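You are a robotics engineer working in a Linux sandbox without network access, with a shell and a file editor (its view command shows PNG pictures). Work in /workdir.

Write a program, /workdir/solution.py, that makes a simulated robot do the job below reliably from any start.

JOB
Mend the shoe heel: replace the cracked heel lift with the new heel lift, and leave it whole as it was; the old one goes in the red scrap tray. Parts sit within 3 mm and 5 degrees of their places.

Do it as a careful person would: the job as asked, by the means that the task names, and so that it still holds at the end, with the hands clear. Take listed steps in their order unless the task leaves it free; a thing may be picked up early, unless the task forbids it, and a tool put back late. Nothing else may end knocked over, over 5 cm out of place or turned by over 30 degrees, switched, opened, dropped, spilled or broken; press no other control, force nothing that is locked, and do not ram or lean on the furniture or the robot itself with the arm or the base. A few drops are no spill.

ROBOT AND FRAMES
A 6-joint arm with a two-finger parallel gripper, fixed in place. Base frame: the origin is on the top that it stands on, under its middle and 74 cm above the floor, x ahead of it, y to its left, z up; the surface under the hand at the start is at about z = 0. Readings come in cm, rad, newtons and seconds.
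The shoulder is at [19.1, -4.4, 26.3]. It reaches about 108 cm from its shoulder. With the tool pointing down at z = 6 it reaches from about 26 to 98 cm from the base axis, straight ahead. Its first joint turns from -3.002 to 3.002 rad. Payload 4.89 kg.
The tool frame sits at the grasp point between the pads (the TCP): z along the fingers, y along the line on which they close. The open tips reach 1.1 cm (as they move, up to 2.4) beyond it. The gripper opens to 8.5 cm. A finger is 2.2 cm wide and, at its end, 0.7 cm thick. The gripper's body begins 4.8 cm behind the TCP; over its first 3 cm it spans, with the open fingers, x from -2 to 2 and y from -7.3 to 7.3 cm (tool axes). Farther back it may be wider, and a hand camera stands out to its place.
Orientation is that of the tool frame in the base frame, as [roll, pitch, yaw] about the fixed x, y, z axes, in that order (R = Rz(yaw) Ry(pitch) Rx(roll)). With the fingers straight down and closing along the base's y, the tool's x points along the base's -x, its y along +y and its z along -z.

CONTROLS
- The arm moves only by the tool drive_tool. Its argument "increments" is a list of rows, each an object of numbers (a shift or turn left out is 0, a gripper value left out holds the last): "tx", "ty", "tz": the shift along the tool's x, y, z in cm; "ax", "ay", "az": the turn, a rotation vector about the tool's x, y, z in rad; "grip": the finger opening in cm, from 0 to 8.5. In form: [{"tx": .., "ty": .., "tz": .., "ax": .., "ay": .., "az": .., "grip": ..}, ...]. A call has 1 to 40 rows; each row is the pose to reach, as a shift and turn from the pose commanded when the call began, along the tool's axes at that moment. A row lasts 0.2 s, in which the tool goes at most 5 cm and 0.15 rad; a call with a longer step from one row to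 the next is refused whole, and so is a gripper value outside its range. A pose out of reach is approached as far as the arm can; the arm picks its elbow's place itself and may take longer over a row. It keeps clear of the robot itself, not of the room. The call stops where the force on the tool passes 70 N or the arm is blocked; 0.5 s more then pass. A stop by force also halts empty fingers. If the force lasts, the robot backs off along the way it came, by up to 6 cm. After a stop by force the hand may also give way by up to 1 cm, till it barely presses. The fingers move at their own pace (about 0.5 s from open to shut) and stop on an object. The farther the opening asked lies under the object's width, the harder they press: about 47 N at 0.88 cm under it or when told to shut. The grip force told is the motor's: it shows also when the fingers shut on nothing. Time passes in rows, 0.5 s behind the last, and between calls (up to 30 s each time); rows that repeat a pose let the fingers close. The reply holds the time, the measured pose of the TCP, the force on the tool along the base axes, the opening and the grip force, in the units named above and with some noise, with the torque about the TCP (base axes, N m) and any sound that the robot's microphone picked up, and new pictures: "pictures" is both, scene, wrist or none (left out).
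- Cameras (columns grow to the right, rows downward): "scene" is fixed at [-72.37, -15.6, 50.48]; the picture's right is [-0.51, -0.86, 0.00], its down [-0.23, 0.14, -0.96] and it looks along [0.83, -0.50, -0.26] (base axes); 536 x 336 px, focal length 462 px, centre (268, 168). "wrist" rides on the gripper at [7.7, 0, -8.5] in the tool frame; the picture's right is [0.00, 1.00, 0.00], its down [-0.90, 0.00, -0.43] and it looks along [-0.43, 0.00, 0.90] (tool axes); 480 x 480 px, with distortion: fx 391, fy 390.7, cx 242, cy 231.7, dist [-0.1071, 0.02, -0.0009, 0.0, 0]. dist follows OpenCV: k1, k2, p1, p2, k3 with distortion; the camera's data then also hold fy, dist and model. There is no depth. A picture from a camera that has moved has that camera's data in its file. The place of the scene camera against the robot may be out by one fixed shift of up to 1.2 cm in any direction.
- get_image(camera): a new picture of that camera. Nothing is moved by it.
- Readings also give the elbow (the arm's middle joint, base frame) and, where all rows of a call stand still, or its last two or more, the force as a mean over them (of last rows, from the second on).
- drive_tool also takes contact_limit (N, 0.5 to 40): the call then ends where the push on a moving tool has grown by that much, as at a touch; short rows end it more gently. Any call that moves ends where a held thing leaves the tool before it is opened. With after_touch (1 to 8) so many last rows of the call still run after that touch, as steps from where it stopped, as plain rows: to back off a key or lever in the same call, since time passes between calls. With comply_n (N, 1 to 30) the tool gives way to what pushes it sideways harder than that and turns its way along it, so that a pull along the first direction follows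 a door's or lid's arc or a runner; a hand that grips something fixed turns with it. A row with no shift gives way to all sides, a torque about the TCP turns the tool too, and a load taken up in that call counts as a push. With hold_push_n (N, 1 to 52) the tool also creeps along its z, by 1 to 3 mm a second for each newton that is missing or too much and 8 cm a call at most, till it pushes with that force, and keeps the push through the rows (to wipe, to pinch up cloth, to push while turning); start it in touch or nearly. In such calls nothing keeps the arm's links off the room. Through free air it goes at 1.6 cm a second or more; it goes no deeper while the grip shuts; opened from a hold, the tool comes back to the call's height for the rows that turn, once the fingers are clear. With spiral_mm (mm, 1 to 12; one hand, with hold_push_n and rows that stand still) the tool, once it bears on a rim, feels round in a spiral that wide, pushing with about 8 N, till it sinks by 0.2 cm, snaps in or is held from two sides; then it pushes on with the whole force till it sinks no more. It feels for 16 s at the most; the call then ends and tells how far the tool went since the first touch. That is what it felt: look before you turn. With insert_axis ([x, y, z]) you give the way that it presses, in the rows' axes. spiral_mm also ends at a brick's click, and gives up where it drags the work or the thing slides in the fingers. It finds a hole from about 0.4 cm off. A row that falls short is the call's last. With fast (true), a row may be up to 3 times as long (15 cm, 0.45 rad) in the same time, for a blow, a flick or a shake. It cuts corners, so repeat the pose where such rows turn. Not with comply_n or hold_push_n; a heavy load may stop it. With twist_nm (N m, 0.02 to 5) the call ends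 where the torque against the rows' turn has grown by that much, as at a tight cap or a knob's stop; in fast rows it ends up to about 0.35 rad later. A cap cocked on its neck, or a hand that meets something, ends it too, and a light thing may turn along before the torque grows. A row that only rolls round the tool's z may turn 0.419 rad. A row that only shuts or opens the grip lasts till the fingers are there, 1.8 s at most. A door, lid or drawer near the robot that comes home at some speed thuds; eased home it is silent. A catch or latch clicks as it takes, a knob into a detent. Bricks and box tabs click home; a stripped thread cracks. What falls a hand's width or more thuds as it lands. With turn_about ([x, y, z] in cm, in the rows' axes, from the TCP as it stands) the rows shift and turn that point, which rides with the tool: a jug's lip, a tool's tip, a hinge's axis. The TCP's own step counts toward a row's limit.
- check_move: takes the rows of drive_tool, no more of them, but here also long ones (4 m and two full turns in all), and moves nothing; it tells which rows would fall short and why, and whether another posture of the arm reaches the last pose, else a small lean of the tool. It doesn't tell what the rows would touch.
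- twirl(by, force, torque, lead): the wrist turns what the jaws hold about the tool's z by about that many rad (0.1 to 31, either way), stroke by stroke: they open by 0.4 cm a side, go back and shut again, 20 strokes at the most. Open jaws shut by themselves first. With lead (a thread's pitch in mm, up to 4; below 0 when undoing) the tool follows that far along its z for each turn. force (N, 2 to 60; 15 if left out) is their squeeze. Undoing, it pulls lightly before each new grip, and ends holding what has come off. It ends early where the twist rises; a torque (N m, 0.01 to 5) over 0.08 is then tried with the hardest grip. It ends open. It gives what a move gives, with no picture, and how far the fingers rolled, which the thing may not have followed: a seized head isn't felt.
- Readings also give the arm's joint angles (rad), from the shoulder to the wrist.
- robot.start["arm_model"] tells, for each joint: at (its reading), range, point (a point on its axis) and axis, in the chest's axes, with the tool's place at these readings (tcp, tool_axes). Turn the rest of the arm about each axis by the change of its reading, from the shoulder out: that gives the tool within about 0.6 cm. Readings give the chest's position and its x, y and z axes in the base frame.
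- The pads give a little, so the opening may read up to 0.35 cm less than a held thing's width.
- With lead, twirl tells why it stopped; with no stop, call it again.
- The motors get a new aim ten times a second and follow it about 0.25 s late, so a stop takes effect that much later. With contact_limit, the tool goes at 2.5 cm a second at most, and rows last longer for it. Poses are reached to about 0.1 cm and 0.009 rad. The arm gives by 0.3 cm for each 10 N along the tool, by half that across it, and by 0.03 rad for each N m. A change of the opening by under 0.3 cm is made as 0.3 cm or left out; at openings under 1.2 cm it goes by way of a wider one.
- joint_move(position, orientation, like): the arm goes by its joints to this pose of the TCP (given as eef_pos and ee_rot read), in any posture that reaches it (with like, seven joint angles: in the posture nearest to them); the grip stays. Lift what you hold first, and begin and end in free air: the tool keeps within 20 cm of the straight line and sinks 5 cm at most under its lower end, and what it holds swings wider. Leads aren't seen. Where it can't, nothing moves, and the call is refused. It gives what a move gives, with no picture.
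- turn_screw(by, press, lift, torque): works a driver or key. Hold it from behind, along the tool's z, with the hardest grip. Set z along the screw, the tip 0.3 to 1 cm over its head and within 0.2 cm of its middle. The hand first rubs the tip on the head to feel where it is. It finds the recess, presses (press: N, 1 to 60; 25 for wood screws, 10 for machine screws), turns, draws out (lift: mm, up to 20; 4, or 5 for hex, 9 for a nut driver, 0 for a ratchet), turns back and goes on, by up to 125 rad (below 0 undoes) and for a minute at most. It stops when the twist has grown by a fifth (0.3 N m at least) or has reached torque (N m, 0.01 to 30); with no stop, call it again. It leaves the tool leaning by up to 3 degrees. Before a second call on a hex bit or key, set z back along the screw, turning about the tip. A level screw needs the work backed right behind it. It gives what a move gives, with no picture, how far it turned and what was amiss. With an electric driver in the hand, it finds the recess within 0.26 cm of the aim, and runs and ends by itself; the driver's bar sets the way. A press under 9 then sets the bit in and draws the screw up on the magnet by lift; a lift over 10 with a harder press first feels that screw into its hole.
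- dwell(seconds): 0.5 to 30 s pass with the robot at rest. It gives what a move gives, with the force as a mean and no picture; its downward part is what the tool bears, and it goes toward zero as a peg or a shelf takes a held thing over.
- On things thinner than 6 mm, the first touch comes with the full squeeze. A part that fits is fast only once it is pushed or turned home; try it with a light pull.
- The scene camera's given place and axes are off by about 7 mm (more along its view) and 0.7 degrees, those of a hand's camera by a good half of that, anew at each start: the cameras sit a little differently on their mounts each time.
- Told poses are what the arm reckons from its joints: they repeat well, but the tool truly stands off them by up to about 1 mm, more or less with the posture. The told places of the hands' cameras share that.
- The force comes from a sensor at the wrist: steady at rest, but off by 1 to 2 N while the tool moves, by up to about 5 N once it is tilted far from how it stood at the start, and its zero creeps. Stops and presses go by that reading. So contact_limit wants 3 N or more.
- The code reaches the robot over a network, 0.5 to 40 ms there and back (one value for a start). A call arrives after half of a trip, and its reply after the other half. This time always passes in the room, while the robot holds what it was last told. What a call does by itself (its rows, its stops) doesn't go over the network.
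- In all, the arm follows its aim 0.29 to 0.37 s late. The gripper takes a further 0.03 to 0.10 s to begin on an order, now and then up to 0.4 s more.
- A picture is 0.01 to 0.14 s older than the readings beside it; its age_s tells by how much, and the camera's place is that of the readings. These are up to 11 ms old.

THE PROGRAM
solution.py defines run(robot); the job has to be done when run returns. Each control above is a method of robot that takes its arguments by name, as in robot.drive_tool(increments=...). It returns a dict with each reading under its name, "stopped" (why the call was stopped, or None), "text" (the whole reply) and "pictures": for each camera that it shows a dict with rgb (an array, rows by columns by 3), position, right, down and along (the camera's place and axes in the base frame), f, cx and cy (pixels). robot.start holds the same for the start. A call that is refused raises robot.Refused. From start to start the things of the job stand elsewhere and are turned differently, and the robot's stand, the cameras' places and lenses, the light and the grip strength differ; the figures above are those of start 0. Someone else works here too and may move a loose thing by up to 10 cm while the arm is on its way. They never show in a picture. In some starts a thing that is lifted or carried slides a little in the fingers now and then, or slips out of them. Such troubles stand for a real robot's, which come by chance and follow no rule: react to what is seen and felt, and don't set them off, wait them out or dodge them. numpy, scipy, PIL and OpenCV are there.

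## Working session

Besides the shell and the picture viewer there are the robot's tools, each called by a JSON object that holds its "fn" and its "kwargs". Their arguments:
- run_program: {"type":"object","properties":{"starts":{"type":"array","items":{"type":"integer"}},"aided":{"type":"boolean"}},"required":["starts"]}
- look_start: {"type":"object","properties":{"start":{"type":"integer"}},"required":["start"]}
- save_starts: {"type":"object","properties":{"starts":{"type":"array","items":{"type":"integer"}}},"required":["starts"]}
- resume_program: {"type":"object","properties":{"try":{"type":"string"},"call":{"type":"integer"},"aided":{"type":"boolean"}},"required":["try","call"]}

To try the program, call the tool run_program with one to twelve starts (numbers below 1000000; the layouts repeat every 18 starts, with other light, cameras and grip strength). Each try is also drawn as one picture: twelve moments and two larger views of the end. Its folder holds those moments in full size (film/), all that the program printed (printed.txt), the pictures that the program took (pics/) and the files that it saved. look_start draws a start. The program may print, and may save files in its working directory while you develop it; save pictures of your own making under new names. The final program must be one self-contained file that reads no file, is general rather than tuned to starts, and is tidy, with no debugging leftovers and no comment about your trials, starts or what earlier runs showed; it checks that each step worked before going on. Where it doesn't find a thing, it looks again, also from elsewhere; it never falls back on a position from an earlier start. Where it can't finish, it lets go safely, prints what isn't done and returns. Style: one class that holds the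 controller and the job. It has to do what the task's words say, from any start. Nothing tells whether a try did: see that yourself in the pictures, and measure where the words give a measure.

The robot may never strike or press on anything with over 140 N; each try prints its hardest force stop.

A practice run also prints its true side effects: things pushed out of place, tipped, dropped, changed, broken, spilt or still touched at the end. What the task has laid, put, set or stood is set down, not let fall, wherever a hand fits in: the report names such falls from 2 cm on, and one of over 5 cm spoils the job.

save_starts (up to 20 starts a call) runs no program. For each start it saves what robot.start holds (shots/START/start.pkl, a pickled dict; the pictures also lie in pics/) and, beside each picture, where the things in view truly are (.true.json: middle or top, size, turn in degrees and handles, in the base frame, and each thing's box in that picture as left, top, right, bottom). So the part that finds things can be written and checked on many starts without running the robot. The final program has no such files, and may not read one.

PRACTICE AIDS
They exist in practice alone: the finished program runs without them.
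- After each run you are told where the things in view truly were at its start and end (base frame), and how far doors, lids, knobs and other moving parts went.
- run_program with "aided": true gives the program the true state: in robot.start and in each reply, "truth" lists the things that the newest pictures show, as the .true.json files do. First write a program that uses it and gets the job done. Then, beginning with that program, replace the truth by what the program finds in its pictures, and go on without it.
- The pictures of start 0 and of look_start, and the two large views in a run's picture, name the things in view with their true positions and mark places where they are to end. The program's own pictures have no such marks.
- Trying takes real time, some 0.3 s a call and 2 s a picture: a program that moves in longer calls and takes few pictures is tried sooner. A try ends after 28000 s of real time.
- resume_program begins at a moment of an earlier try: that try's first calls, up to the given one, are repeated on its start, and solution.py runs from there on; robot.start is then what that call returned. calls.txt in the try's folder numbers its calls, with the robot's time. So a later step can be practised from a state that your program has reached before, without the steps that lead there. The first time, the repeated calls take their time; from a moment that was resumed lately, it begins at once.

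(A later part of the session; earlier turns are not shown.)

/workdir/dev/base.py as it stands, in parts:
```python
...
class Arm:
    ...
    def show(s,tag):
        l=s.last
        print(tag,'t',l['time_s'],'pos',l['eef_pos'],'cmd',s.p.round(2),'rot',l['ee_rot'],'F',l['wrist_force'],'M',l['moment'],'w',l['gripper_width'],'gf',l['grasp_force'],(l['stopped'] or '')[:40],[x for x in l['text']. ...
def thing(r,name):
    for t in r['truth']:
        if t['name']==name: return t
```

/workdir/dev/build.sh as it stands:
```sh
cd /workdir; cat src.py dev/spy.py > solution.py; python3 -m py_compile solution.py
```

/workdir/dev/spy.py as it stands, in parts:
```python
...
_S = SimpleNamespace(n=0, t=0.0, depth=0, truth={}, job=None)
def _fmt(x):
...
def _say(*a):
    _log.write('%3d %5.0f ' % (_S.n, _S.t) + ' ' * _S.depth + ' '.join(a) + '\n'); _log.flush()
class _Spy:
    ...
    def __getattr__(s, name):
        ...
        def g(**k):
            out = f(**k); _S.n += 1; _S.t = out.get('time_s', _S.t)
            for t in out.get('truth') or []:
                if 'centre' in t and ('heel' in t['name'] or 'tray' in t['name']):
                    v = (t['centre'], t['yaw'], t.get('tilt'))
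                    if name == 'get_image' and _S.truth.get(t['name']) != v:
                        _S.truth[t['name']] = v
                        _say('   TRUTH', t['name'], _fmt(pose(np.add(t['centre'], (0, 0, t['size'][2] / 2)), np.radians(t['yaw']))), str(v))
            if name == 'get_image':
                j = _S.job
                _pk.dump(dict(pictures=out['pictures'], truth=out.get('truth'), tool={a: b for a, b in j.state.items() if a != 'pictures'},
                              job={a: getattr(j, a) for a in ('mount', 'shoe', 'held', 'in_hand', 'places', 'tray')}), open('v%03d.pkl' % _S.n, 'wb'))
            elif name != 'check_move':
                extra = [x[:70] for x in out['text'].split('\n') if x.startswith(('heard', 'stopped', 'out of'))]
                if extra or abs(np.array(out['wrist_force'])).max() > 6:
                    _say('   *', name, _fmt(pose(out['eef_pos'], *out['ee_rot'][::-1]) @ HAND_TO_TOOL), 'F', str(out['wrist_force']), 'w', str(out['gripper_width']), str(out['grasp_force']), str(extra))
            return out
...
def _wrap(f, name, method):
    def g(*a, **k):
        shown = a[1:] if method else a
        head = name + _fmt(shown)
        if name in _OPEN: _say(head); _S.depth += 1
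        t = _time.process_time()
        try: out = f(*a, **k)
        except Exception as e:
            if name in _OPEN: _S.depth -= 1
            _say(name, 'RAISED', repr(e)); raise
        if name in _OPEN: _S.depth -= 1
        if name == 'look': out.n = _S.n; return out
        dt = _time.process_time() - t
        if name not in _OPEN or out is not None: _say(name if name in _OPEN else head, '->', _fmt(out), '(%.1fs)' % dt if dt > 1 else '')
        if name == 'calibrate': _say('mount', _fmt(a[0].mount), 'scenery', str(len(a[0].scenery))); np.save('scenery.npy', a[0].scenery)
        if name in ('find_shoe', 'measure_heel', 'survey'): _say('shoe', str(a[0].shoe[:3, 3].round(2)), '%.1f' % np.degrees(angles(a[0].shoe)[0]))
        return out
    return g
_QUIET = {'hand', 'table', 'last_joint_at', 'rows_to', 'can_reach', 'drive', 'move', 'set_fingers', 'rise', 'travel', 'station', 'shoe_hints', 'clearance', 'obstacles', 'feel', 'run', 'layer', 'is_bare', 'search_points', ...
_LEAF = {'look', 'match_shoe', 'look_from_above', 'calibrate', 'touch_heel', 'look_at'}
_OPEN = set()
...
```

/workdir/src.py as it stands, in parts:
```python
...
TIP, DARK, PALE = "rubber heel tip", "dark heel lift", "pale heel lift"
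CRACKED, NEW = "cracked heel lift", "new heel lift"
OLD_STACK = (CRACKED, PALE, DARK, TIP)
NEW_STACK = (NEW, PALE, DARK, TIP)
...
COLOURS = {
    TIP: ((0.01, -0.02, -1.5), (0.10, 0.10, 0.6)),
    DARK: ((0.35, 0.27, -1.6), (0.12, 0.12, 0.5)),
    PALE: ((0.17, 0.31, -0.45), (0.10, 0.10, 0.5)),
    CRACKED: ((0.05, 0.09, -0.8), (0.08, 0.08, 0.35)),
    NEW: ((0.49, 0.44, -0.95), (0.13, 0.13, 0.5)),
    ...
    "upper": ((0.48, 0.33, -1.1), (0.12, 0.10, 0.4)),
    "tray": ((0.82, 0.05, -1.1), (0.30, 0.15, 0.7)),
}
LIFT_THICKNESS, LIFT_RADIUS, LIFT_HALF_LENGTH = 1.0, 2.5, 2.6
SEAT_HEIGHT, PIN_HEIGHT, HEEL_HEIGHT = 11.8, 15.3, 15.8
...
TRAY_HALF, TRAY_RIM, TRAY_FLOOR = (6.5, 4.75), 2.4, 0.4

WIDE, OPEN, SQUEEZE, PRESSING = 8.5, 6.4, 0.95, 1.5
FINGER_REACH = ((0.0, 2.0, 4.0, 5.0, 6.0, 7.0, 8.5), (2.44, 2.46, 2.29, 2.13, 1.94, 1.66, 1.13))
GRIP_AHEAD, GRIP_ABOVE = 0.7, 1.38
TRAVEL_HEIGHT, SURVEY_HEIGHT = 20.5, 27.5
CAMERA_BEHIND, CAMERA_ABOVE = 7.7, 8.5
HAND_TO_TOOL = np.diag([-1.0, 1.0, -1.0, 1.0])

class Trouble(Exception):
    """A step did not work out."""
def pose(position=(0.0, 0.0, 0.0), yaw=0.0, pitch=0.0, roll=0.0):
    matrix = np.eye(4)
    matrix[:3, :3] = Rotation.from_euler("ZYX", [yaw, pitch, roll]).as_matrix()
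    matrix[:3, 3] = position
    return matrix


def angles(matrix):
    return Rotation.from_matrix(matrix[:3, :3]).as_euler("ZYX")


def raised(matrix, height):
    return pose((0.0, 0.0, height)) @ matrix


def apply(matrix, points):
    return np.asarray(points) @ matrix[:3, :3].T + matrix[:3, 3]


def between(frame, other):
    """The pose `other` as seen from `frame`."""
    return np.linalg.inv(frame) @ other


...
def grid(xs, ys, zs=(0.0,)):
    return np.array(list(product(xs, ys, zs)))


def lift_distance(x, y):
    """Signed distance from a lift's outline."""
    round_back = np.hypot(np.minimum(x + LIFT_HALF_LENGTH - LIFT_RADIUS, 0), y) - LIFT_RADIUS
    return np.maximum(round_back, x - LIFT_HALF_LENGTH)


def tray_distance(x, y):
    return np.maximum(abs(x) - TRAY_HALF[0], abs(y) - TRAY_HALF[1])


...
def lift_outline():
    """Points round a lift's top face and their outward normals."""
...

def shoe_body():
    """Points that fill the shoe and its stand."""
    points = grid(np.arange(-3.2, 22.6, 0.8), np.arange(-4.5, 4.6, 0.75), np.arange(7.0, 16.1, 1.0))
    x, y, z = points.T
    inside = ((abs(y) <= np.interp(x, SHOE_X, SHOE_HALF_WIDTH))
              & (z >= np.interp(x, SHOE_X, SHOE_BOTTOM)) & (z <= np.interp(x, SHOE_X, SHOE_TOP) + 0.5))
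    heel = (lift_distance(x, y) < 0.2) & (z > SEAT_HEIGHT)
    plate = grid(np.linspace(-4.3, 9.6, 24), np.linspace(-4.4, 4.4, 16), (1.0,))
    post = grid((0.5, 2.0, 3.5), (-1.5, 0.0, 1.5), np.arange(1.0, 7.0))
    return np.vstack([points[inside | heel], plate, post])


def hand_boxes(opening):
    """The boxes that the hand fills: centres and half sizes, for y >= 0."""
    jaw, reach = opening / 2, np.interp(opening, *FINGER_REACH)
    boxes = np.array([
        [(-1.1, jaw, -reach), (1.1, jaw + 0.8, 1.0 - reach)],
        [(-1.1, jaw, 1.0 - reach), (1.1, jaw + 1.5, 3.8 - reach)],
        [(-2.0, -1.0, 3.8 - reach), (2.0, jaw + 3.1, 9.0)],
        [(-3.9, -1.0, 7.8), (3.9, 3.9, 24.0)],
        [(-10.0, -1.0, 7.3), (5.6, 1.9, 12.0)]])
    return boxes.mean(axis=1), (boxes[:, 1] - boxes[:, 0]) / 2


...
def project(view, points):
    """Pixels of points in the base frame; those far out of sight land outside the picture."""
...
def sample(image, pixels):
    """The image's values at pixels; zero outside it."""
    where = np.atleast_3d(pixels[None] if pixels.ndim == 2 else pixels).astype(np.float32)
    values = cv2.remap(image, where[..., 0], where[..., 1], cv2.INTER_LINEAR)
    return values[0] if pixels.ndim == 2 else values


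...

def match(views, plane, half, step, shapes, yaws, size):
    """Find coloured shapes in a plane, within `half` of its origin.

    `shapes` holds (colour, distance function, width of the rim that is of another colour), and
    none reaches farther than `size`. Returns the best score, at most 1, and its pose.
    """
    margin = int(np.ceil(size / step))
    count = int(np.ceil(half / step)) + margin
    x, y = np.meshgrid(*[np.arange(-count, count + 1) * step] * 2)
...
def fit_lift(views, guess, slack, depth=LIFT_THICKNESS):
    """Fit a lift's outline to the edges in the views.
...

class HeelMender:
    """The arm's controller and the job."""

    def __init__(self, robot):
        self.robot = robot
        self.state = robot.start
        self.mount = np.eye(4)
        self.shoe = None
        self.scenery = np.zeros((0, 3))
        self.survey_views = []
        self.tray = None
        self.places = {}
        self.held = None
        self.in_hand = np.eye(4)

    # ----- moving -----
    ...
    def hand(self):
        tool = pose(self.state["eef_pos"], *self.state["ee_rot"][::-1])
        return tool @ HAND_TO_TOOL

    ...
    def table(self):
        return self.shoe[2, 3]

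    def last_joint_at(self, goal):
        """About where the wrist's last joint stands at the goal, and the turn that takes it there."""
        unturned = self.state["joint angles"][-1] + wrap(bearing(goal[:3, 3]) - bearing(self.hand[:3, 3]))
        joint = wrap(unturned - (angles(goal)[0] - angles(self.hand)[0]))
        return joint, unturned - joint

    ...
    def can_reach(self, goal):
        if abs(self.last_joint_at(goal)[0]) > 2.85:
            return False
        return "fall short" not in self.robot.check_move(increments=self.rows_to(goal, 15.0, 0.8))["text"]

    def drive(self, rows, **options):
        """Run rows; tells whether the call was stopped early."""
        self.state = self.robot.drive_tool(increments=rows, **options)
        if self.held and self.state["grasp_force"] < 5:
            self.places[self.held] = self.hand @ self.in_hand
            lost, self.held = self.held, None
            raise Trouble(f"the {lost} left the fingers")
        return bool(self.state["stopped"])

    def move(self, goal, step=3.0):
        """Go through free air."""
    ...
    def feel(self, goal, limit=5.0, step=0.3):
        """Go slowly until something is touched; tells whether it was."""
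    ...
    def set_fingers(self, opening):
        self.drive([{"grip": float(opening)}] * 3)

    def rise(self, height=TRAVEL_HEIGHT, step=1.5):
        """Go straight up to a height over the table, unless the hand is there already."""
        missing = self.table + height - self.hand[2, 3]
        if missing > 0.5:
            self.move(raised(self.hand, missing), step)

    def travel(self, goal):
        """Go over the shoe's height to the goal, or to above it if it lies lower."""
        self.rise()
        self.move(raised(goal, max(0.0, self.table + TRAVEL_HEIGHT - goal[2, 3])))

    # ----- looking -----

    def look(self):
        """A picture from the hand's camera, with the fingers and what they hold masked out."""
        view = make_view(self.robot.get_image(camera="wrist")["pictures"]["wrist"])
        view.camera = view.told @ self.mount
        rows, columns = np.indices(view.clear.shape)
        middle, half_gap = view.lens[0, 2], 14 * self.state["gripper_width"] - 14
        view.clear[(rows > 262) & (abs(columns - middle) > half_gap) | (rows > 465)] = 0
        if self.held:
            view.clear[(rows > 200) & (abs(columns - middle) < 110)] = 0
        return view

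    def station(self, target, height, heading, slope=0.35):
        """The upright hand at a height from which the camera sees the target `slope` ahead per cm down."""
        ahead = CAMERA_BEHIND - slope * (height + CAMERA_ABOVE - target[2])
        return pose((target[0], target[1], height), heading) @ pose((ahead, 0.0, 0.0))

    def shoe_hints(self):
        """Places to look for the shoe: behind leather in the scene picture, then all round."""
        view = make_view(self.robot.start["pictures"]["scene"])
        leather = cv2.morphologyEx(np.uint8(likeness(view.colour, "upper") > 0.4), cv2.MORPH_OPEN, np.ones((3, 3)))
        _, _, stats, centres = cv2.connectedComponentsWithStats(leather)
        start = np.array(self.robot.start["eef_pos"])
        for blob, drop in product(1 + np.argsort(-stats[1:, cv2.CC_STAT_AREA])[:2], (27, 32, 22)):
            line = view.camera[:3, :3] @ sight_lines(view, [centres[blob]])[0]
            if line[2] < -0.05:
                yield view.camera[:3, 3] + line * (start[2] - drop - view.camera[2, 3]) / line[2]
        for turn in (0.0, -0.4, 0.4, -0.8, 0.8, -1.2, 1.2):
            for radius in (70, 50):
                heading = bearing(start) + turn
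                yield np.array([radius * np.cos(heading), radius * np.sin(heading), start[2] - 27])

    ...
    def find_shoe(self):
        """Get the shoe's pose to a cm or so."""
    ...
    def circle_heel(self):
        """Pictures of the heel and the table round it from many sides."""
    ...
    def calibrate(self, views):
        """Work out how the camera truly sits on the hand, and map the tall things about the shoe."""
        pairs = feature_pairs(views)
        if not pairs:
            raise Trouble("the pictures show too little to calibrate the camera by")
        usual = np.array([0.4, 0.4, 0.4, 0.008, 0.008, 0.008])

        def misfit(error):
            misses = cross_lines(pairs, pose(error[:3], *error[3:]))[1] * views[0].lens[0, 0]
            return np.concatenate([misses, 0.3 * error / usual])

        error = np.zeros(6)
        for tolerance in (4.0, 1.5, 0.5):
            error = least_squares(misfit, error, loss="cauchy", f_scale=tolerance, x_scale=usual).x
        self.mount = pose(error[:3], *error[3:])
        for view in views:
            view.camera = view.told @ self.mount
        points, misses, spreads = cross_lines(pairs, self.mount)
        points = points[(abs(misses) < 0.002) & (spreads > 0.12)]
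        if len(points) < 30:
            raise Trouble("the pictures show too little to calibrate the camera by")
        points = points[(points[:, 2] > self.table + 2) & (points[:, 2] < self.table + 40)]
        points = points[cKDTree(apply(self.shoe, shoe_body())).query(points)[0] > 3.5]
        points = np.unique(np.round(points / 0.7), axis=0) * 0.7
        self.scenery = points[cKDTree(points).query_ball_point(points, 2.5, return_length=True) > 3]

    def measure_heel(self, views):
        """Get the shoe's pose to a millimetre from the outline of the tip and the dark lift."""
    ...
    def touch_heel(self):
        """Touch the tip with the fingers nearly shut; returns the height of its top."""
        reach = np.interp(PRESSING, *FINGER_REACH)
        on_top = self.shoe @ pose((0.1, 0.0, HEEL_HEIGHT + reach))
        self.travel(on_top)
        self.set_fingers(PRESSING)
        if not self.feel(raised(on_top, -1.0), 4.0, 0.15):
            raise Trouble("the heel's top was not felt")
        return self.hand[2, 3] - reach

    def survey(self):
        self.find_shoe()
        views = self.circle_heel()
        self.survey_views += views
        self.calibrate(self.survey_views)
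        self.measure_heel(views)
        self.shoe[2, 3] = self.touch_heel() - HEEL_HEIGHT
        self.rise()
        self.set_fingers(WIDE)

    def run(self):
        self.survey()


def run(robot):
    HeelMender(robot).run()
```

```bash
cd /workdir && cp src.py dev/src_v1.py && python3 - <<'E'
s=open('src.py').read()

s=s.replace('''CRACKED, NEW = "cracked heel lift", "new heel lift"
''','''CRACKED, NEW, TRAY = "cracked heel lift", "new heel lift", "scrap tray"
''')
s=s.replace('''    "tray": ((0.82''','''    TRAY: ((0.82''')
s=s.replace('''WIDE, OPEN, SQUEEZE, PRESSING = 8.5, 6.4, 0.95, 1.5''','''WIDE, OPEN, EASED, GRIPPING, PRESSING = 8.5, 6.6, 5.8, 4.0, 1.5''')
s=s.replace('''HAND_TO_TOOL =''','''MOST_SETBACKS = 25
HAND_TO_TOOL =''')

s=s.replace('''def shoe_body():
    """Points that fill the shoe and its stand."""''','''def lift_face(margin=0.0):
    """Points that fill a lift's top face, grown by a margin."""
    points = grid(*[np.arange(-6.0, 6.1, 0.4)] * 2)
    return points[lift_distance(points[:, 0], points[:, 1]) <= margin]


def tray_rim():
    points = grid(np.linspace(-1, 1, 27) * TRAY_HALF[0], np.linspace(-1, 1, 20) * TRAY_HALF[1])
    return points[tray_distance(points[:, 0], points[:, 1]) > -0.6]


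def shoe_body(layers=4):
    """Points that fill the shoe, its stand and so many layers of the heel."""''')
s=s.replace('''    heel = (lift_distance(x, y) < 0.2) & (z > SEAT_HEIGHT)
''','''    heel = (lift_distance(x, y) < 0.2) & (z > SEAT_HEIGHT) & (z < SEAT_HEIGHT + layers * LIFT_THICKNESS + 0.5)
''')
s=s.replace('''def hand_boxes(opening):
    """The boxes that the hand fills: centres and half sizes, for y >= 0."""
    jaw, reach = opening / 2, np.interp(opening, *FINGER_REACH)
    boxes = np.array([
        [(-1.1, jaw, -reach), (1.1, jaw + 0.8, 1.0 - reach)],
        [(-1.1, jaw, 1.0 - reach), (1.1, jaw + 1.5, 3.8 - reach)],
        [(-2.0, -1.0, 3.8 - reach), (2.0, jaw + 3.1, 9.0)],
        [(-3.9, -1.0, 7.8), (3.9, 3.9, 24.0)],
        [(-10.0, -1.0, 7.3), (5.6, 1.9, 12.0)]])
    return boxes.mean(axis=1), (boxes[:, 1] - boxes[:, 0]) / 2
''','''def clearance(hand, opening, points):
    """How far the hand keeps from the points while it comes along its fingers to this pose."""
    jaw, reach = opening / 2, np.interp(opening, *FINGER_REACH)
    back, front, side, bottom = np.array([
        (-1.1, 1.1, jaw + 0.8, -reach),
        (-1.1, 1.1, jaw + 1.5, 1.0 - reach),
        (-2.0, 2.0, jaw + 3.1, 3.8 - reach),
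        (-3.9, 3.9, 3.9, 7.8),
        (-10.0, 5.6, 1.9, 7.3)]).T
    x, y, z = apply(np.linalg.inv(hand), points).T[..., None]
    gaps = np.array([np.maximum(back - x, x - front), abs(y) - side, bottom - z])
    return (np.linalg.norm(np.maximum(gaps, 0), axis=0) + np.minimum(gaps.max(axis=0), 0)).min()
''')

s=s.replace('''def match(views, plane''','''def face_colour(view, place):
    """The colour of a lift's top face in a view."""
    pixels = project(view, apply(place, lift_face(-0.5)))
    visible = sample(view.clear, pixels) > 0.99
    return np.median(sample(view.colour, pixels[visible]), axis=0) if visible.any() else np.zeros(3)


def colour_name(colour):
    """The part, or the sole, that has this colour; None if there is none."""
    distance, name = min((np.linalg.norm((colour - COLOURS[name][0]) / COLOURS[name][1]), name)
                         for name in (*OLD_STACK, NEW))
    return name if distance < 3 else None


def is_bare(view, points):
    """Whether the view shows nothing but table at the points."""
    pixels = project(view, points)
    colours = sample(view.colour, pixels)[sample(view.clear, pixels) > 0.99]
    odd = (abs(colours[:, :2]).max(axis=1) > 0.1) | (colours[:, 2] < -0.8)
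    return len(colours) > 0.6 * len(points) and odd.mean() < 0.03


def match(views, plane''')

head,tail=s.split('class HeelMender:')
body=tail
body=body.replace('''        self.tray = None
        self.places = {}
        self.held = None
        self.in_hand = np.eye(4)
''','''        self.stack = list(OLD_STACK)
        self.places = {}
        self.missing = []
        self.taken_spots = []
        self.held = None
        self.in_hand = np.eye(4)
        self.scrapped = False
        self.fastened = False
''')
body=body.replace('''        if self.held and self.state["grasp_force"] < 5:
            self.places[self.held] = self.hand @ self.in_hand
            lost, self.held = self.held, None
            raise Trouble(f"the {lost} left the fingers")
''','''        if self.held and (self.state["gripper_width"] < 4.5 or "left the tool" in str(self.state["stopped"])):
            raise self.lose(self.release(), "left the fingers")
''')
a=body.index('    def rise(self'); b=body.index('    # ----- looking')
body=body[:a]+'''    def drawn_back(self, goal):
        """The goal drawn back along the fingers till it lies above the shoe's height."""
        return goal @ pose((0.0, 0.0, max(0.0, self.table + TRAVEL_HEIGHT - goal[2, 3]) / goal[2, 2]))

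    def rise(self):
        if self.hand[2, 3] < self.table + TRAVEL_HEIGHT - 0.5:
            self.move(self.drawn_back(self.hand), 1.5)

    def travel(self, goal):
        """Go over the shoe's height to the goal, or to above it if it lies lower."""
        self.rise()
        self.move(self.drawn_back(goal))

    def descend(self, goal):
        if self.feel(goal, 6.0, 0.5):
            raise Trouble("something was in the hand's way")

    # ----- what stands where -----

    def layer(self, index):
        """The pose of the heel's layer, counted from the sole."""
        return raised(self.shoe, SEAT_HEIGHT + (index + 1) * LIFT_THICKNESS)

    def fixtures(self):
        return np.vstack([apply(self.shoe, shoe_body(len(self.stack))), self.scenery])

    def obstacles(self, without=None):
        loose = [apply(place, tray_rim() if name == TRAY else lift_outline()[0])
                 for name, place in self.places.items() if name != without and name not in self.missing]
        return np.vstack([self.fixtures(), *loose])

    def lose(self, name, what):
        """Note that a thing has to be looked for; returns the trouble to raise."""
        if name not in self.missing:
            self.missing.append(name)
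        return Trouble(f"the {name} {what}")

    def release(self):
        """Note that the held part is now loose; returns its name."""
        part, self.held = self.held, None
        self.places[part] = self.hand @ self.in_hand
        return part

    def in_tray(self, place):
        return tray_distance(*between(self.places[TRAY], place)[:2, 3]) < -2 and place[2, 3] < self.table + 2

'''+body[b:]
body=body.replace('''        """A picture from the hand's camera, with the fingers and what they hold masked out."""''','''        """A picture from the hand's camera, with the fingers masked out."""''')
body=body.replace('''        if self.held:
            view.clear[(rows > 200) & (abs(columns - middle) < 110)] = 0
        return view
''','''        return view

    def below(self, view, level):
        """The view with all masked out that stands or is held well above a level."""
        points = self.fixtures()
        if self.held:
            face = apply(self.hand @ self.in_hand, lift_face(0.2))
            points = np.vstack([points, face, face - (0.0, 0.0, LIFT_THICKNESS)])
        points = points[points[:, 2] > level + 1.5]
        radii = 0.7 * view.lens[0, 0] / np.linalg.norm(points - view.camera[:3, 3], axis=1)
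        clear = view.clear.copy()
        for (column, row), radius in zip(project(view, points), radii):
            cv2.circle(clear, (int(column), int(row)), int(radius), 0, -1)
        return SimpleNamespace(**{**vars(view), "clear": clear})
''')
body=body.replace('''    def shoe_hints(self):''','''    def look_at(self, target, earlier=()):
        """Look at a point past what stands about it, and from elsewhere than the earlier views."""
        fixtures = self.fixtures()
        above = fixtures[fixtures[:, 2] > target[2] + 1.5] - target
        height = max(self.table + TRAVEL_HEIGHT, target[2] + 8)
        choices = []
        for turn, slope in product(np.radians(np.arange(-180, 180, 30)), (0.1, 0.45, 0.8)):
            goal = self.station(target, height, angles(self.hand)[0] + turn, slope)
            camera = apply(goal, (-CAMERA_BEHIND, 0.0, CAMERA_ABOVE))
            line = (camera - target) / np.linalg.norm(camera - target)
            free = np.linalg.norm(np.cross(above, line), axis=1).min(initial=4.0)
            if all(np.linalg.norm(camera - view.camera[:3, 3]) > 6 for view in earlier):
                choices.append((0.3 * abs(self.last_joint_at(goal)[1]) + slope - free, goal))
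        for _, goal in sorted(choices, key=lambda choice: choice[0]):
            if clearance(goal, WIDE, fixtures) > 2 and self.can_reach(goal):
                self.travel(goal)
                return [self.look()]
        return []

    # ----- surveying the shoe -----

    def shoe_hints(self):''')
body=body.replace('''        points = points[(points[:, 2] > self.table + 2) & (points[:, 2] < self.table + 40)]
        points = points[cKDTree(apply(self.shoe, shoe_body())).query(points)[0] > 3.5]
        points = np.unique(np.round(points / 0.7), axis=0) * 0.7
        self.scenery = points[cKDTree(points).query_ball_point(points, 2.5, return_length=True) > 3]
''','''        return points

    def map_scenery(self, points):
        """Keep the points that lie on tall things about the shoe, and fill the gaps between them."""
        points = points[(points[:, 2] > self.table + 2.8) & (points[:, 2] < self.table + 40)]
        points = points[cKDTree(apply(self.shoe, shoe_body())).query(points)[0] > 3.5]
        points = np.unique(np.round(points / 0.7), axis=0) * 0.7
        points = points[cKDTree(points).query_ball_point(points, 2.5, return_length=True) > 3]
        gaps = points[cKDTree(points).query_pairs(8.0, output_type="ndarray")].mean(axis=1)
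        self.scenery = np.unique(np.round(np.vstack([points, gaps])), axis=0)
''')
body=body.replace('''        """Work out how the camera truly sits on the hand, and map the tall things about the shoe."""''','''        """Work out how the camera truly sits on the hand; returns the points that several views show."""''')
body=body.replace('''        on_top = self.shoe @ pose((0.1, 0.0, HEEL_HEIGHT + reach))
''','''        on_top = self.layer(len(self.stack) - 1) @ pose((0.1, 0.0, reach))
''').replace('''"""Touch the tip with the fingers nearly shut; returns the height of its top."""''','''"""Touch the heel with the fingers nearly shut; returns the height of its top."""''')
a=body.index('    def survey(self)')
body=body[:a]+'''    def survey(self):
        self.find_shoe()
        views = self.circle_heel()
        self.survey_views += views
        points = self.calibrate(self.survey_views)
        self.measure_heel(views)
        error = self.touch_heel() - HEEL_HEIGHT - self.table
        self.shoe = raised(self.shoe, error)
        self.mount = between(views[-1].told, raised(views[-1].camera, error))
        self.map_scenery(points)
        self.rise()

    # ----- finding loose things -----

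    def spot(self, name, view):
        """The best match for a lift or the tray on the table in one view: its score and pose."""
        level = self.table + (TRAY_RIM if name == TRAY else LIFT_THICKNESS)
        camera, along = view.camera[:3, 3], view.camera[:3, 2]
        plane = pose(camera + along * (level - camera[2]) / along[2])
        shape, yaws, size = (((TRAY, tray_distance, 1.5), np.arange(0, 180, 3), 9.8) if name == TRAY
                             else ((name, lift_distance, 0.8), np.arange(0, 360, 10), 4.5))
        return match([self.below(view, level)], plane, camera[2] - level, 0.25, [shape], np.radians(yaws), size)

    def search_points(self, name):
        """Where to look for a thing: where it was last, then farther and farther from there."""
        if name not in self.places:
            self.places[name] = max((self.spot(name, view) for view in self.survey_views), key=lambda f: f[0])[1]
        last = np.array([*self.places[name][:2, 3], self.table + LIFT_THICKNESS])
        around = apply(self.shoe, grid((-20, -6, 8, 22), (-28, -10, 8), (LIFT_THICKNESS,)))
        return [last, *around[np.linalg.norm(around - last, axis=1).argsort()]]

    def find_tray(self):
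        for target in self.search_points(TRAY):
            for _ in range(2):
                score, tray = max((self.spot(TRAY, view) for view in self.look_at(target)), default=(0, None))
                if score < 0.3:
                    break
                if score > 0.6 and np.linalg.norm(tray[:3, 3] - target) < 3:
                    self.places[TRAY] = tray
                    return True
                target = tray[:3, 3]
        return False

    def measure_lift(self, part, guess, views):
        """The part's pose from two or more views, or None if it is not about where guessed."""
        yaws = angles(guess)[0] + np.radians(np.arange(0, 360, 10))
        views = [self.below(view, guess[2, 3]) for view in views]
        score, place = max((match(views, pose(guess[:3, 3] + (0.0, 0.0, up)), 2.0, 0.2, [(part, lift_distance, 0.8)],
                                  yaws, 4.5) for up in (-0.5, 0.0, 0.5, 1.0, 2.0)), key=lambda found: found[0])
        for tilt in (1e-4, 0.3):
            share, place = fit_lift(views, place, (0.5, 0.5, 0.8, 0.2, tilt, tilt))
        if share < 0.55 or part not in [colour_name(face_colour(view, place)) for view in views]:
            return None
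        if place[2, 2] > np.cos(0.1):
            place = pose(place[:3, 3], angles(place)[0])
            if abs(place[2, 3] - self.table - LIFT_THICKNESS) < 0.25:
                place[2, 3] = self.table + LIFT_THICKNESS
        return place

    def find_on_shoe(self, part):
        views = self.look_at(self.layer(3)[:3, 3])
        if not views or colour_name(face_colour(views[0], self.layer(len(self.stack)))) != part:
            return False
        views += self.look_at(self.layer(3)[:3, 3], views)
        share, place = max((fit_lift(views, self.layer(index), (0.2, 0.2, 0.4, 0.05, 0.1, 0.1))
                            for index in np.arange(len(self.stack), 3.6, 0.5)), key=lambda found: found[0])
        if share < 0.4:
            return False
        if np.linalg.norm(between(self.layer(len(self.stack)), place)[:3, 3]) < 0.35:
            self.stack.append(part)
            del self.places[part]
        else:
            self.places[part] = place
        return True

    def find_on_table(self, part):
        for target in self.search_points(part):
            views = self.look_at(target)
            score, guess = max((self.spot(part, view) for view in views), default=(0, None))
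            if score < 0.3:
                continue
            if np.linalg.norm(guess[:3, 3] - target) > 4:
                views = self.look_at(guess[:3, 3])
            place = self.measure_lift(part, guess, views + self.look_at(guess[:3, 3], views))
            if place is not None:
                self.places[part] = place
                return True
        return False

    def locate(self, name):
        """Look for a missing thing."""
        self.rise()
        if not self.held:
            self.set_fingers(WIDE)
        if name == TRAY:
            found = self.find_tray()
        else:
            was_high = name in self.places and self.places[name][2, 3] > self.table + SEAT_HEIGHT
            found = was_high and self.find_on_shoe(name) or self.find_on_table(name)
        if not found:
            raise Trouble(f"the {name} was not found")
        self.missing.remove(name)

    # ----- handling lifts -----

    def choose_grasp(self, part):
        """The hand's pose for a loose part: upright and from the round end, if there is room for that."""
        obstacles, choices = self.obstacles(without=part), []
        for quarter, lean in product(range(4), (0.0, -0.25, 0.25, -0.5, 0.5, 0.75)):
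            ahead = (GRIP_AHEAD, -GRIP_AHEAD, 0.0)[(0, 2, 1, 2)[quarter]]
            reach = np.interp(2 * LIFT_RADIUS, *FINGER_REACH)
            tips = pose((ahead * (1 if quarter == 0 else -1), 0.0, GRIP_ABOVE - reach + 1.1 * abs(np.sin(lean))))
            grasp = self.places[part] @ tips @ pose(yaw=quarter * np.pi / 2, pitch=lean) @ pose((0.0, 0.0, reach))
            room = clearance(grasp, OPEN, obstacles)
            choices.append((0.2 * (quarter != 0) + 0.05 * (quarter % 2) + 0.5 * abs(lean) - min(room, 1.0), room, grasp))
        for _, room, grasp in sorted(choices, key=lambda choice: choice[0]):
            if room > -0.3 and self.can_reach(grasp) and self.can_reach(self.drawn_back(grasp)):
                return grasp
        raise self.lose(part, "lies where the hand has no room")

    def grip(self, part, place):
        self.set_fingers(GRIPPING)
        if not 4.6 < self.state["gripper_width"] < 5.5:
            self.set_fingers(OPEN)
            raise Trouble(f"the {part} was not gripped")
        self.held, self.in_hand = part, between(self.hand, place)

    def take_off(self):
        """Pull the top layer off the pins."""
        part, place = self.stack[-1], self.layer(len(self.stack) - 1)
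        grasp = place @ pose((GRIP_AHEAD, 0.0, GRIP_ABOVE))
        self.travel(grasp)
        self.set_fingers(OPEN)
        if colour_name(face_colour(self.look(), place)) != part:
            self.places[self.stack.pop()] = place
            raise self.lose(part, "is not on top of the heel")
        self.descend(grasp)
        self.grip(part, place)
        self.stack.pop()
        self.fastened = False
        self.move(raised(grasp, 2.0), 0.2 if part == TIP else 0.5)
        self.rise()

    def pick_up(self, part):
        """Pick up a loose part."""
        grasp = self.choose_grasp(part)
        in_hand = between(grasp, self.places[part])
        self.travel(grasp)
        self.set_fingers(OPEN)
        self.descend(grasp @ pose((0.0, 0.0, 4.5)))
        view = self.below(self.look(), self.places[part][2, 3])
        share, place = fit_lift([view], self.places[part], (0.4, 0.4, 1e-3, 0.15, 1e-4, 1e-4))
        if share < 0.5 or colour_name(face_colour(view, place)) != part:
            raise self.lose(part, "is not where it was")
        self.descend(place @ np.linalg.inv(in_hand))
        self.grip(part, place)
        del self.places[part]
        self.rise()

    def check_hold(self, view):
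        """Measure how the part lies in the fingers."""
        share, place = fit_lift([view], self.hand @ self.in_hand, (0.3, 0.1, 0.1, 0.01, 0.05, 0.005))
        self.in_hand = between(self.hand, place)
        return share

    def set_down(self, goal, opening):
        """Lower the held part till it is borne, with the hand about at the goal, and let go."""
        self.descend(goal @ pose((0.0, 0.0, 1.5)))
        if not self.feel(raised(goal, -1.2), 4.0, 0.15):
            raise Trouble(f"nothing bore the {self.held}")
        part = self.release()
        self.set_fingers(opening)
        self.rise()
        return part

    def parking_spots(self):
        """Poses for the held part on free table, nearest to the heel first."""
        obstacles = self.obstacles()
        near = cKDTree(np.vstack([obstacles, *self.taken_spots])[:, :2])
        spots = grid(np.arange(-18.0, 24.1, 2.0), np.arange(-28.0, 28.1, 2.0), (LIFT_THICKNESS,))
        views = [self.below(view, self.table) for view in self.survey_views]
        for spot in sorted(spots, key=np.linalg.norm):
            if near.query(apply(self.shoe, spot)[:2])[0] < 7.5:
                continue
            for yaw in (0.0, 0.8, -0.8):
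                place = self.shoe @ pose(spot, yaw)
                hands = [place @ np.linalg.inv(self.in_hand), place @ pose((GRIP_AHEAD, 0.0, GRIP_ABOVE))]
                ground = apply(raised(place, -LIFT_THICKNESS), lift_face(1.5))
                if (any(is_bare(view, ground) for view in views)
                        and all(clearance(hand, OPEN, obstacles) > 1.2 and self.can_reach(hand) for hand in hands)):
                    yield place
                    break

    def park(self):
        """Set the held part down on a bare spot of the table."""
        for place in self.parking_spots():
            self.travel(place @ np.linalg.inv(self.in_hand))
            view = self.look()
            self.check_hold(view)
            if is_bare(self.below(view, self.table), apply(raised(place, -LIFT_THICKNESS), lift_face(1.0))):
                part = self.set_down(place @ np.linalg.inv(self.in_hand), OPEN)
                self.places[part] = pose((*self.places[part][:2, 3], place[2, 3]), angles(self.places[part])[0])
                return
            self.taken_spots.append(place[:3, 3])
            raise Trouble("a spot on the table was not free")
        raise Trouble("no free spot was found on the table")

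    def scrap(self):
        """Set the cracked lift down in the tray."""
        self.missing.append(TRAY)
        self.locate(TRAY)
        obstacles, choices = self.obstacles(), []
        for x, y, yaw in product((-2, -1, 0, 1, 2), (-0.8, 0, 0.8), np.radians(np.arange(0, 360, 30))):
            place = self.places[TRAY] @ pose((x, y, TRAY_FLOOR + LIFT_THICKNESS - TRAY_RIM), yaw)
            goal = place @ np.linalg.inv(self.in_hand)
            inside = -tray_distance(*apply(pose((x, y, 0.0), yaw), lift_outline()[0]).T[:2]).max() - 0.5
            room = min(clearance(goal, EASED, obstacles), inside)
            choices.append((0.05 * abs(self.last_joint_at(goal)[1]) - min(room, 1.2), room, goal))
        for _, room, goal in sorted(choices, key=lambda choice: choice[0]):
            if room > 0 and self.can_reach(goal):
                self.travel(goal)
                self.set_down(goal, EASED)
                self.missing += [TRAY, CRACKED]
                return
        raise Trouble("the hand has no room at the tray")

    def put_on(self):
        """Thread the held part on the pins."""
        place = self.layer(len(self.stack))
        self.travel(place @ pose((0.0, -7.0, 0.0)) @ np.linalg.inv(self.in_hand))
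        self.check_hold(self.look())
        goal = place @ np.linalg.inv(self.in_hand)
        self.travel(goal)
        self.descend(raised(goal, PIN_HEIGHT + LIFT_THICKNESS + 0.8 - (place[2, 3] - self.table)))
        self.feel(raised(goal, -0.4), 5.0, 0.2)
        if self.hand[2, 3] - goal[2, 3] > 0.32:
            self.drive([{}] * 3, hold_push_n=8, spiral_mm=4)
        if self.hand[2, 3] - goal[2, 3] > 0.32:
            raise Trouble(f"the {self.held} did not go on the pins")
        self.stack.append(self.held)
        self.held = None
        self.set_fingers(OPEN)
        self.rise()

    def press_home(self):
        """Press the tip on till it snaps home."""
        top = self.touch_heel()
        self.feel(raised(self.hand, -3.0), 40.0, 0.1)
        self.move(raised(self.hand, 3.0), 0.5)
        self.touch_heel()
        self.rise()
        self.fastened = True

    def is_standard(self):
        error = pose((GRIP_AHEAD, 0.0, GRIP_ABOVE)) @ self.in_hand
        return abs(error[0, 3]) < 0.8 and abs(error[2, 3]) < 0.3 and abs(angles(error)).max() < 0.1

    # ----- the job -----

    def work(self):
        """Do the next thing that is to be done; tells whether there was one."""
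        perched = [name for name, place in self.places.items() if place[2, 3] > self.table + 5]
        if self.held:
            self.park()
        elif self.missing:
            self.locate(self.missing[0])
        elif perched:
            self.pick_up(perched[0])
        elif tuple(self.stack) != NEW_STACK[:len(self.stack)]:
            self.take_off()
            if self.held == CRACKED:
                self.scrap()
        elif not self.in_tray(self.places[CRACKED]):
            self.pick_up(CRACKED)
            self.scrap()
        elif len(self.stack) < len(NEW_STACK):
            self.pick_up(NEW_STACK[len(self.stack)])
            if self.is_standard():
                self.put_on()
        elif not self.fastened:
            self.press_home()
        else:
            return False
        return True

    def run(self):
        self.survey()
        self.missing = [TRAY, NEW]
        setbacks = 0
        while setbacks < 6:
            try:
                if not self.work():
                    return
            except Trouble as trouble:
                print(trouble)
                setbacks += 1


def run(robot):
    HeelMender(robot).run()
'''
open('src.py','w').write(head+'class HeelMender:'+body)

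s=open('dev/spy.py').read()
s=s.replace("('mount', 'shoe', 'held', 'in_hand', 'places', 'tray')","('mount', 'shoe', 'held', 'in_hand', 'places', 'stack', 'scenery')")
s=s.replace("""if name == 'calibrate': _say('mount', _fmt(a[0].mount), 'scenery', str(len(a[0].scenery))); np.save('scenery.npy', a[0].scenery)""","""if name == 'survey': _say('mount', _fmt(a[0].mount), 'scenery', str(len(a[0].scenery)))
        if name in ('check_hold', 'grip'): _say('in_hand', _fmt(a[0].in_hand), 'hand', _fmt(a[0].hand))
        if name == 'locate': _say('place', _fmt(a[0].places.get(a[1])), str(a[0].stack))""")
s=s.replace("'room_for', 'heard'}","'room_for', 'heard', 'drawn_back', 'descend', 'fixtures', 'lose', 'release', 'in_tray', 'below', 'parking_spots', 'work', 'is_standard', 'map_scenery'}")
s=s.replace("'touch_heel', 'look_at'}","'touch_heel', 'look_at', 'spot', 'choose_grasp', 'grip'}")
s=s.replace("def run(robot):\n    _S.job","""_cn = colour_name
def colour_name(c):
    out = _cn(c); _say('colour', _fmt(c), str(out)); return out
def run(robot):
    _S.job""")
s=s.replace("""                    if name == 'get_image' and _S.truth.get(t['name']) != v:""","""                    if name == 'get_image' and _S.job.held and _S.job.held in t['name']:
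                        _say('   TRUE IN HAND', _fmt(between(_S.job.hand, pose(np.add(t['centre'], (0, 0, 0.5)), np.radians(t['yaw'])))), 'tilt', str(t.get('tilt')))
                    elif name == 'get_image' and _S.truth.get(t['name']) != v:""")
s=s.replace("np.radians(t['yaw']))), str(v))","np.radians(t['yaw']))), 'tilt', str(v[2]))")
open('dev/spy.py','w').write(s)
E
sh dev/build.sh
```

```text
(no output)
```

{"fn": "run_program", "kwargs": {"starts": [0,1], "aided": true}}

```text
start 0: the program ran to its end; ended at 220 s after 150 calls; force stops 0; side effects: none; picture: runs/010_start0/film.png
truly, at the start (base frame, cm): new heel lift middle [23.6, -54.1, 0.5], turned 148.0 degrees; pale heel lift middle [30.9, -60.9, 13.3], turned -90.0 degrees; dark heel lift middle [30.9, -60.9, 14.3], turned -90.0 degrees; black rubber heel tip middle [30.9, -60.9, 15.3], turned -90.0 degrees; cracked heel lift middle [30.9, -60.9, 12.3], turned -90.0 degrees; heel scrap top [20.4, -78.0, 0.4], turned -90.0 degrees
truly, at the end (base frame, cm): new heel lift middle [23.6, -54.1, 0.5], turned 148.0 degrees; pale heel lift middle [12.9, -52.8, 0.5], turned -90.0 degrees; dark heel lift middle [16.9, -62.9, 0.5], turned -90.0 degrees; black rubber heel tip middle [31.0, -46.8, 0.5], turned -90.0 degrees; cracked heel lift middle [30.9, -60.9, 12.3], turned -88.0 degrees; heel scrap top [20.4, -78.0, 0.4], turned -90.0 degrees; leaflet middle [51.5, -60.3, 13.3], turned -74.0 degrees; red scrap tray middle [20.4, -78.0, 1.2], turned -90.0 degrees; letter s type middle [32.1, -27.7, 2.0], turned -90.0 degrees; letter e type middle [26.7, -27.7, 2.0], turned -90.0 degrees; letter o type middle [21.3, -27.7, 2.0], turned -90.0 degrees; type board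 middle [29.4, -25.0, 0.6], turned -90.0 degrees; letter d type middle [26.7, -22.3, 2.0], turned -90.0 degrees; letter l type middle [37.5, -22.3, 2.0], turned -90.0 degrees; letter m type middle [21.3, -22.3, 2.0], turned -90.0 degrees
the cracked heel lift left the fingers
the cracked heel lift was not gripped
the cracked heel lift was not gripped
the cracked heel lift was not gripped
the cracked heel lift was not gripped
the cracked heel lift was not gripped

start 1: the program ran to its end; ended at 173 s after 149 calls; force stops 0; side effects: heel pale is still touched; picture: runs/010_start1/film.png
truly, at the start (base frame, cm): new heel lift middle [80.1, -30.2, 14.5], turned -119.0 degrees; pale heel lift middle [70.7, -43.7, 27.3], turned -135.0 degrees; dark heel lift middle [70.7, -43.7, 28.3], turned -135.0 degrees; black rubber heel tip middle [70.7, -43.7, 29.3], turned -135.0 degrees; cracked heel lift middle [70.7, -43.7, 26.3], turned -135.0 degrees; heel scrap top [51.2, -48.4, 14.4], turned -135.0 degrees; red scrap tray middle [51.2, -48.4, 15.2], turned -135.0 degrees
truly, at the end (base frame, cm): new heel lift middle [80.1, -30.2, 14.5], turned -119.0 degrees; pale heel lift middle [85.1, -37.9, 32.4], turned -135.0 degrees; dark heel lift middle [68.0, -26.8, 14.5], turned -135.0 degrees; black rubber heel tip middle [62.3, -35.2, 14.5], turned -135.0 degrees; cracked heel lift middle [70.7, -43.7, 26.3], turned -135.0 degrees; heel scrap top [51.2, -48.4, 14.4], turned -135.0 degrees; letter s type middle [95.0, -21.1, 16.0], turned -135.0 degrees; leaflet middle [77.7, -63.4, 27.3], turned -133.0 degrees; letter e type middle [91.2, -17.3, 16.0], turned -135.0 degrees; type board middle [95.0, -17.3, 14.6], turned -135.0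 degrees; red scrap tray middle [51.2, -48.4, 15.2], turned -135.0 degrees
the hand did not get where it should (None)
the hand did not get where it should (None)
the hand did not get where it should (None)
the hand did not get where it should (None)
the hand did not get where it should (None)
the hand did not get where it should (None)
```

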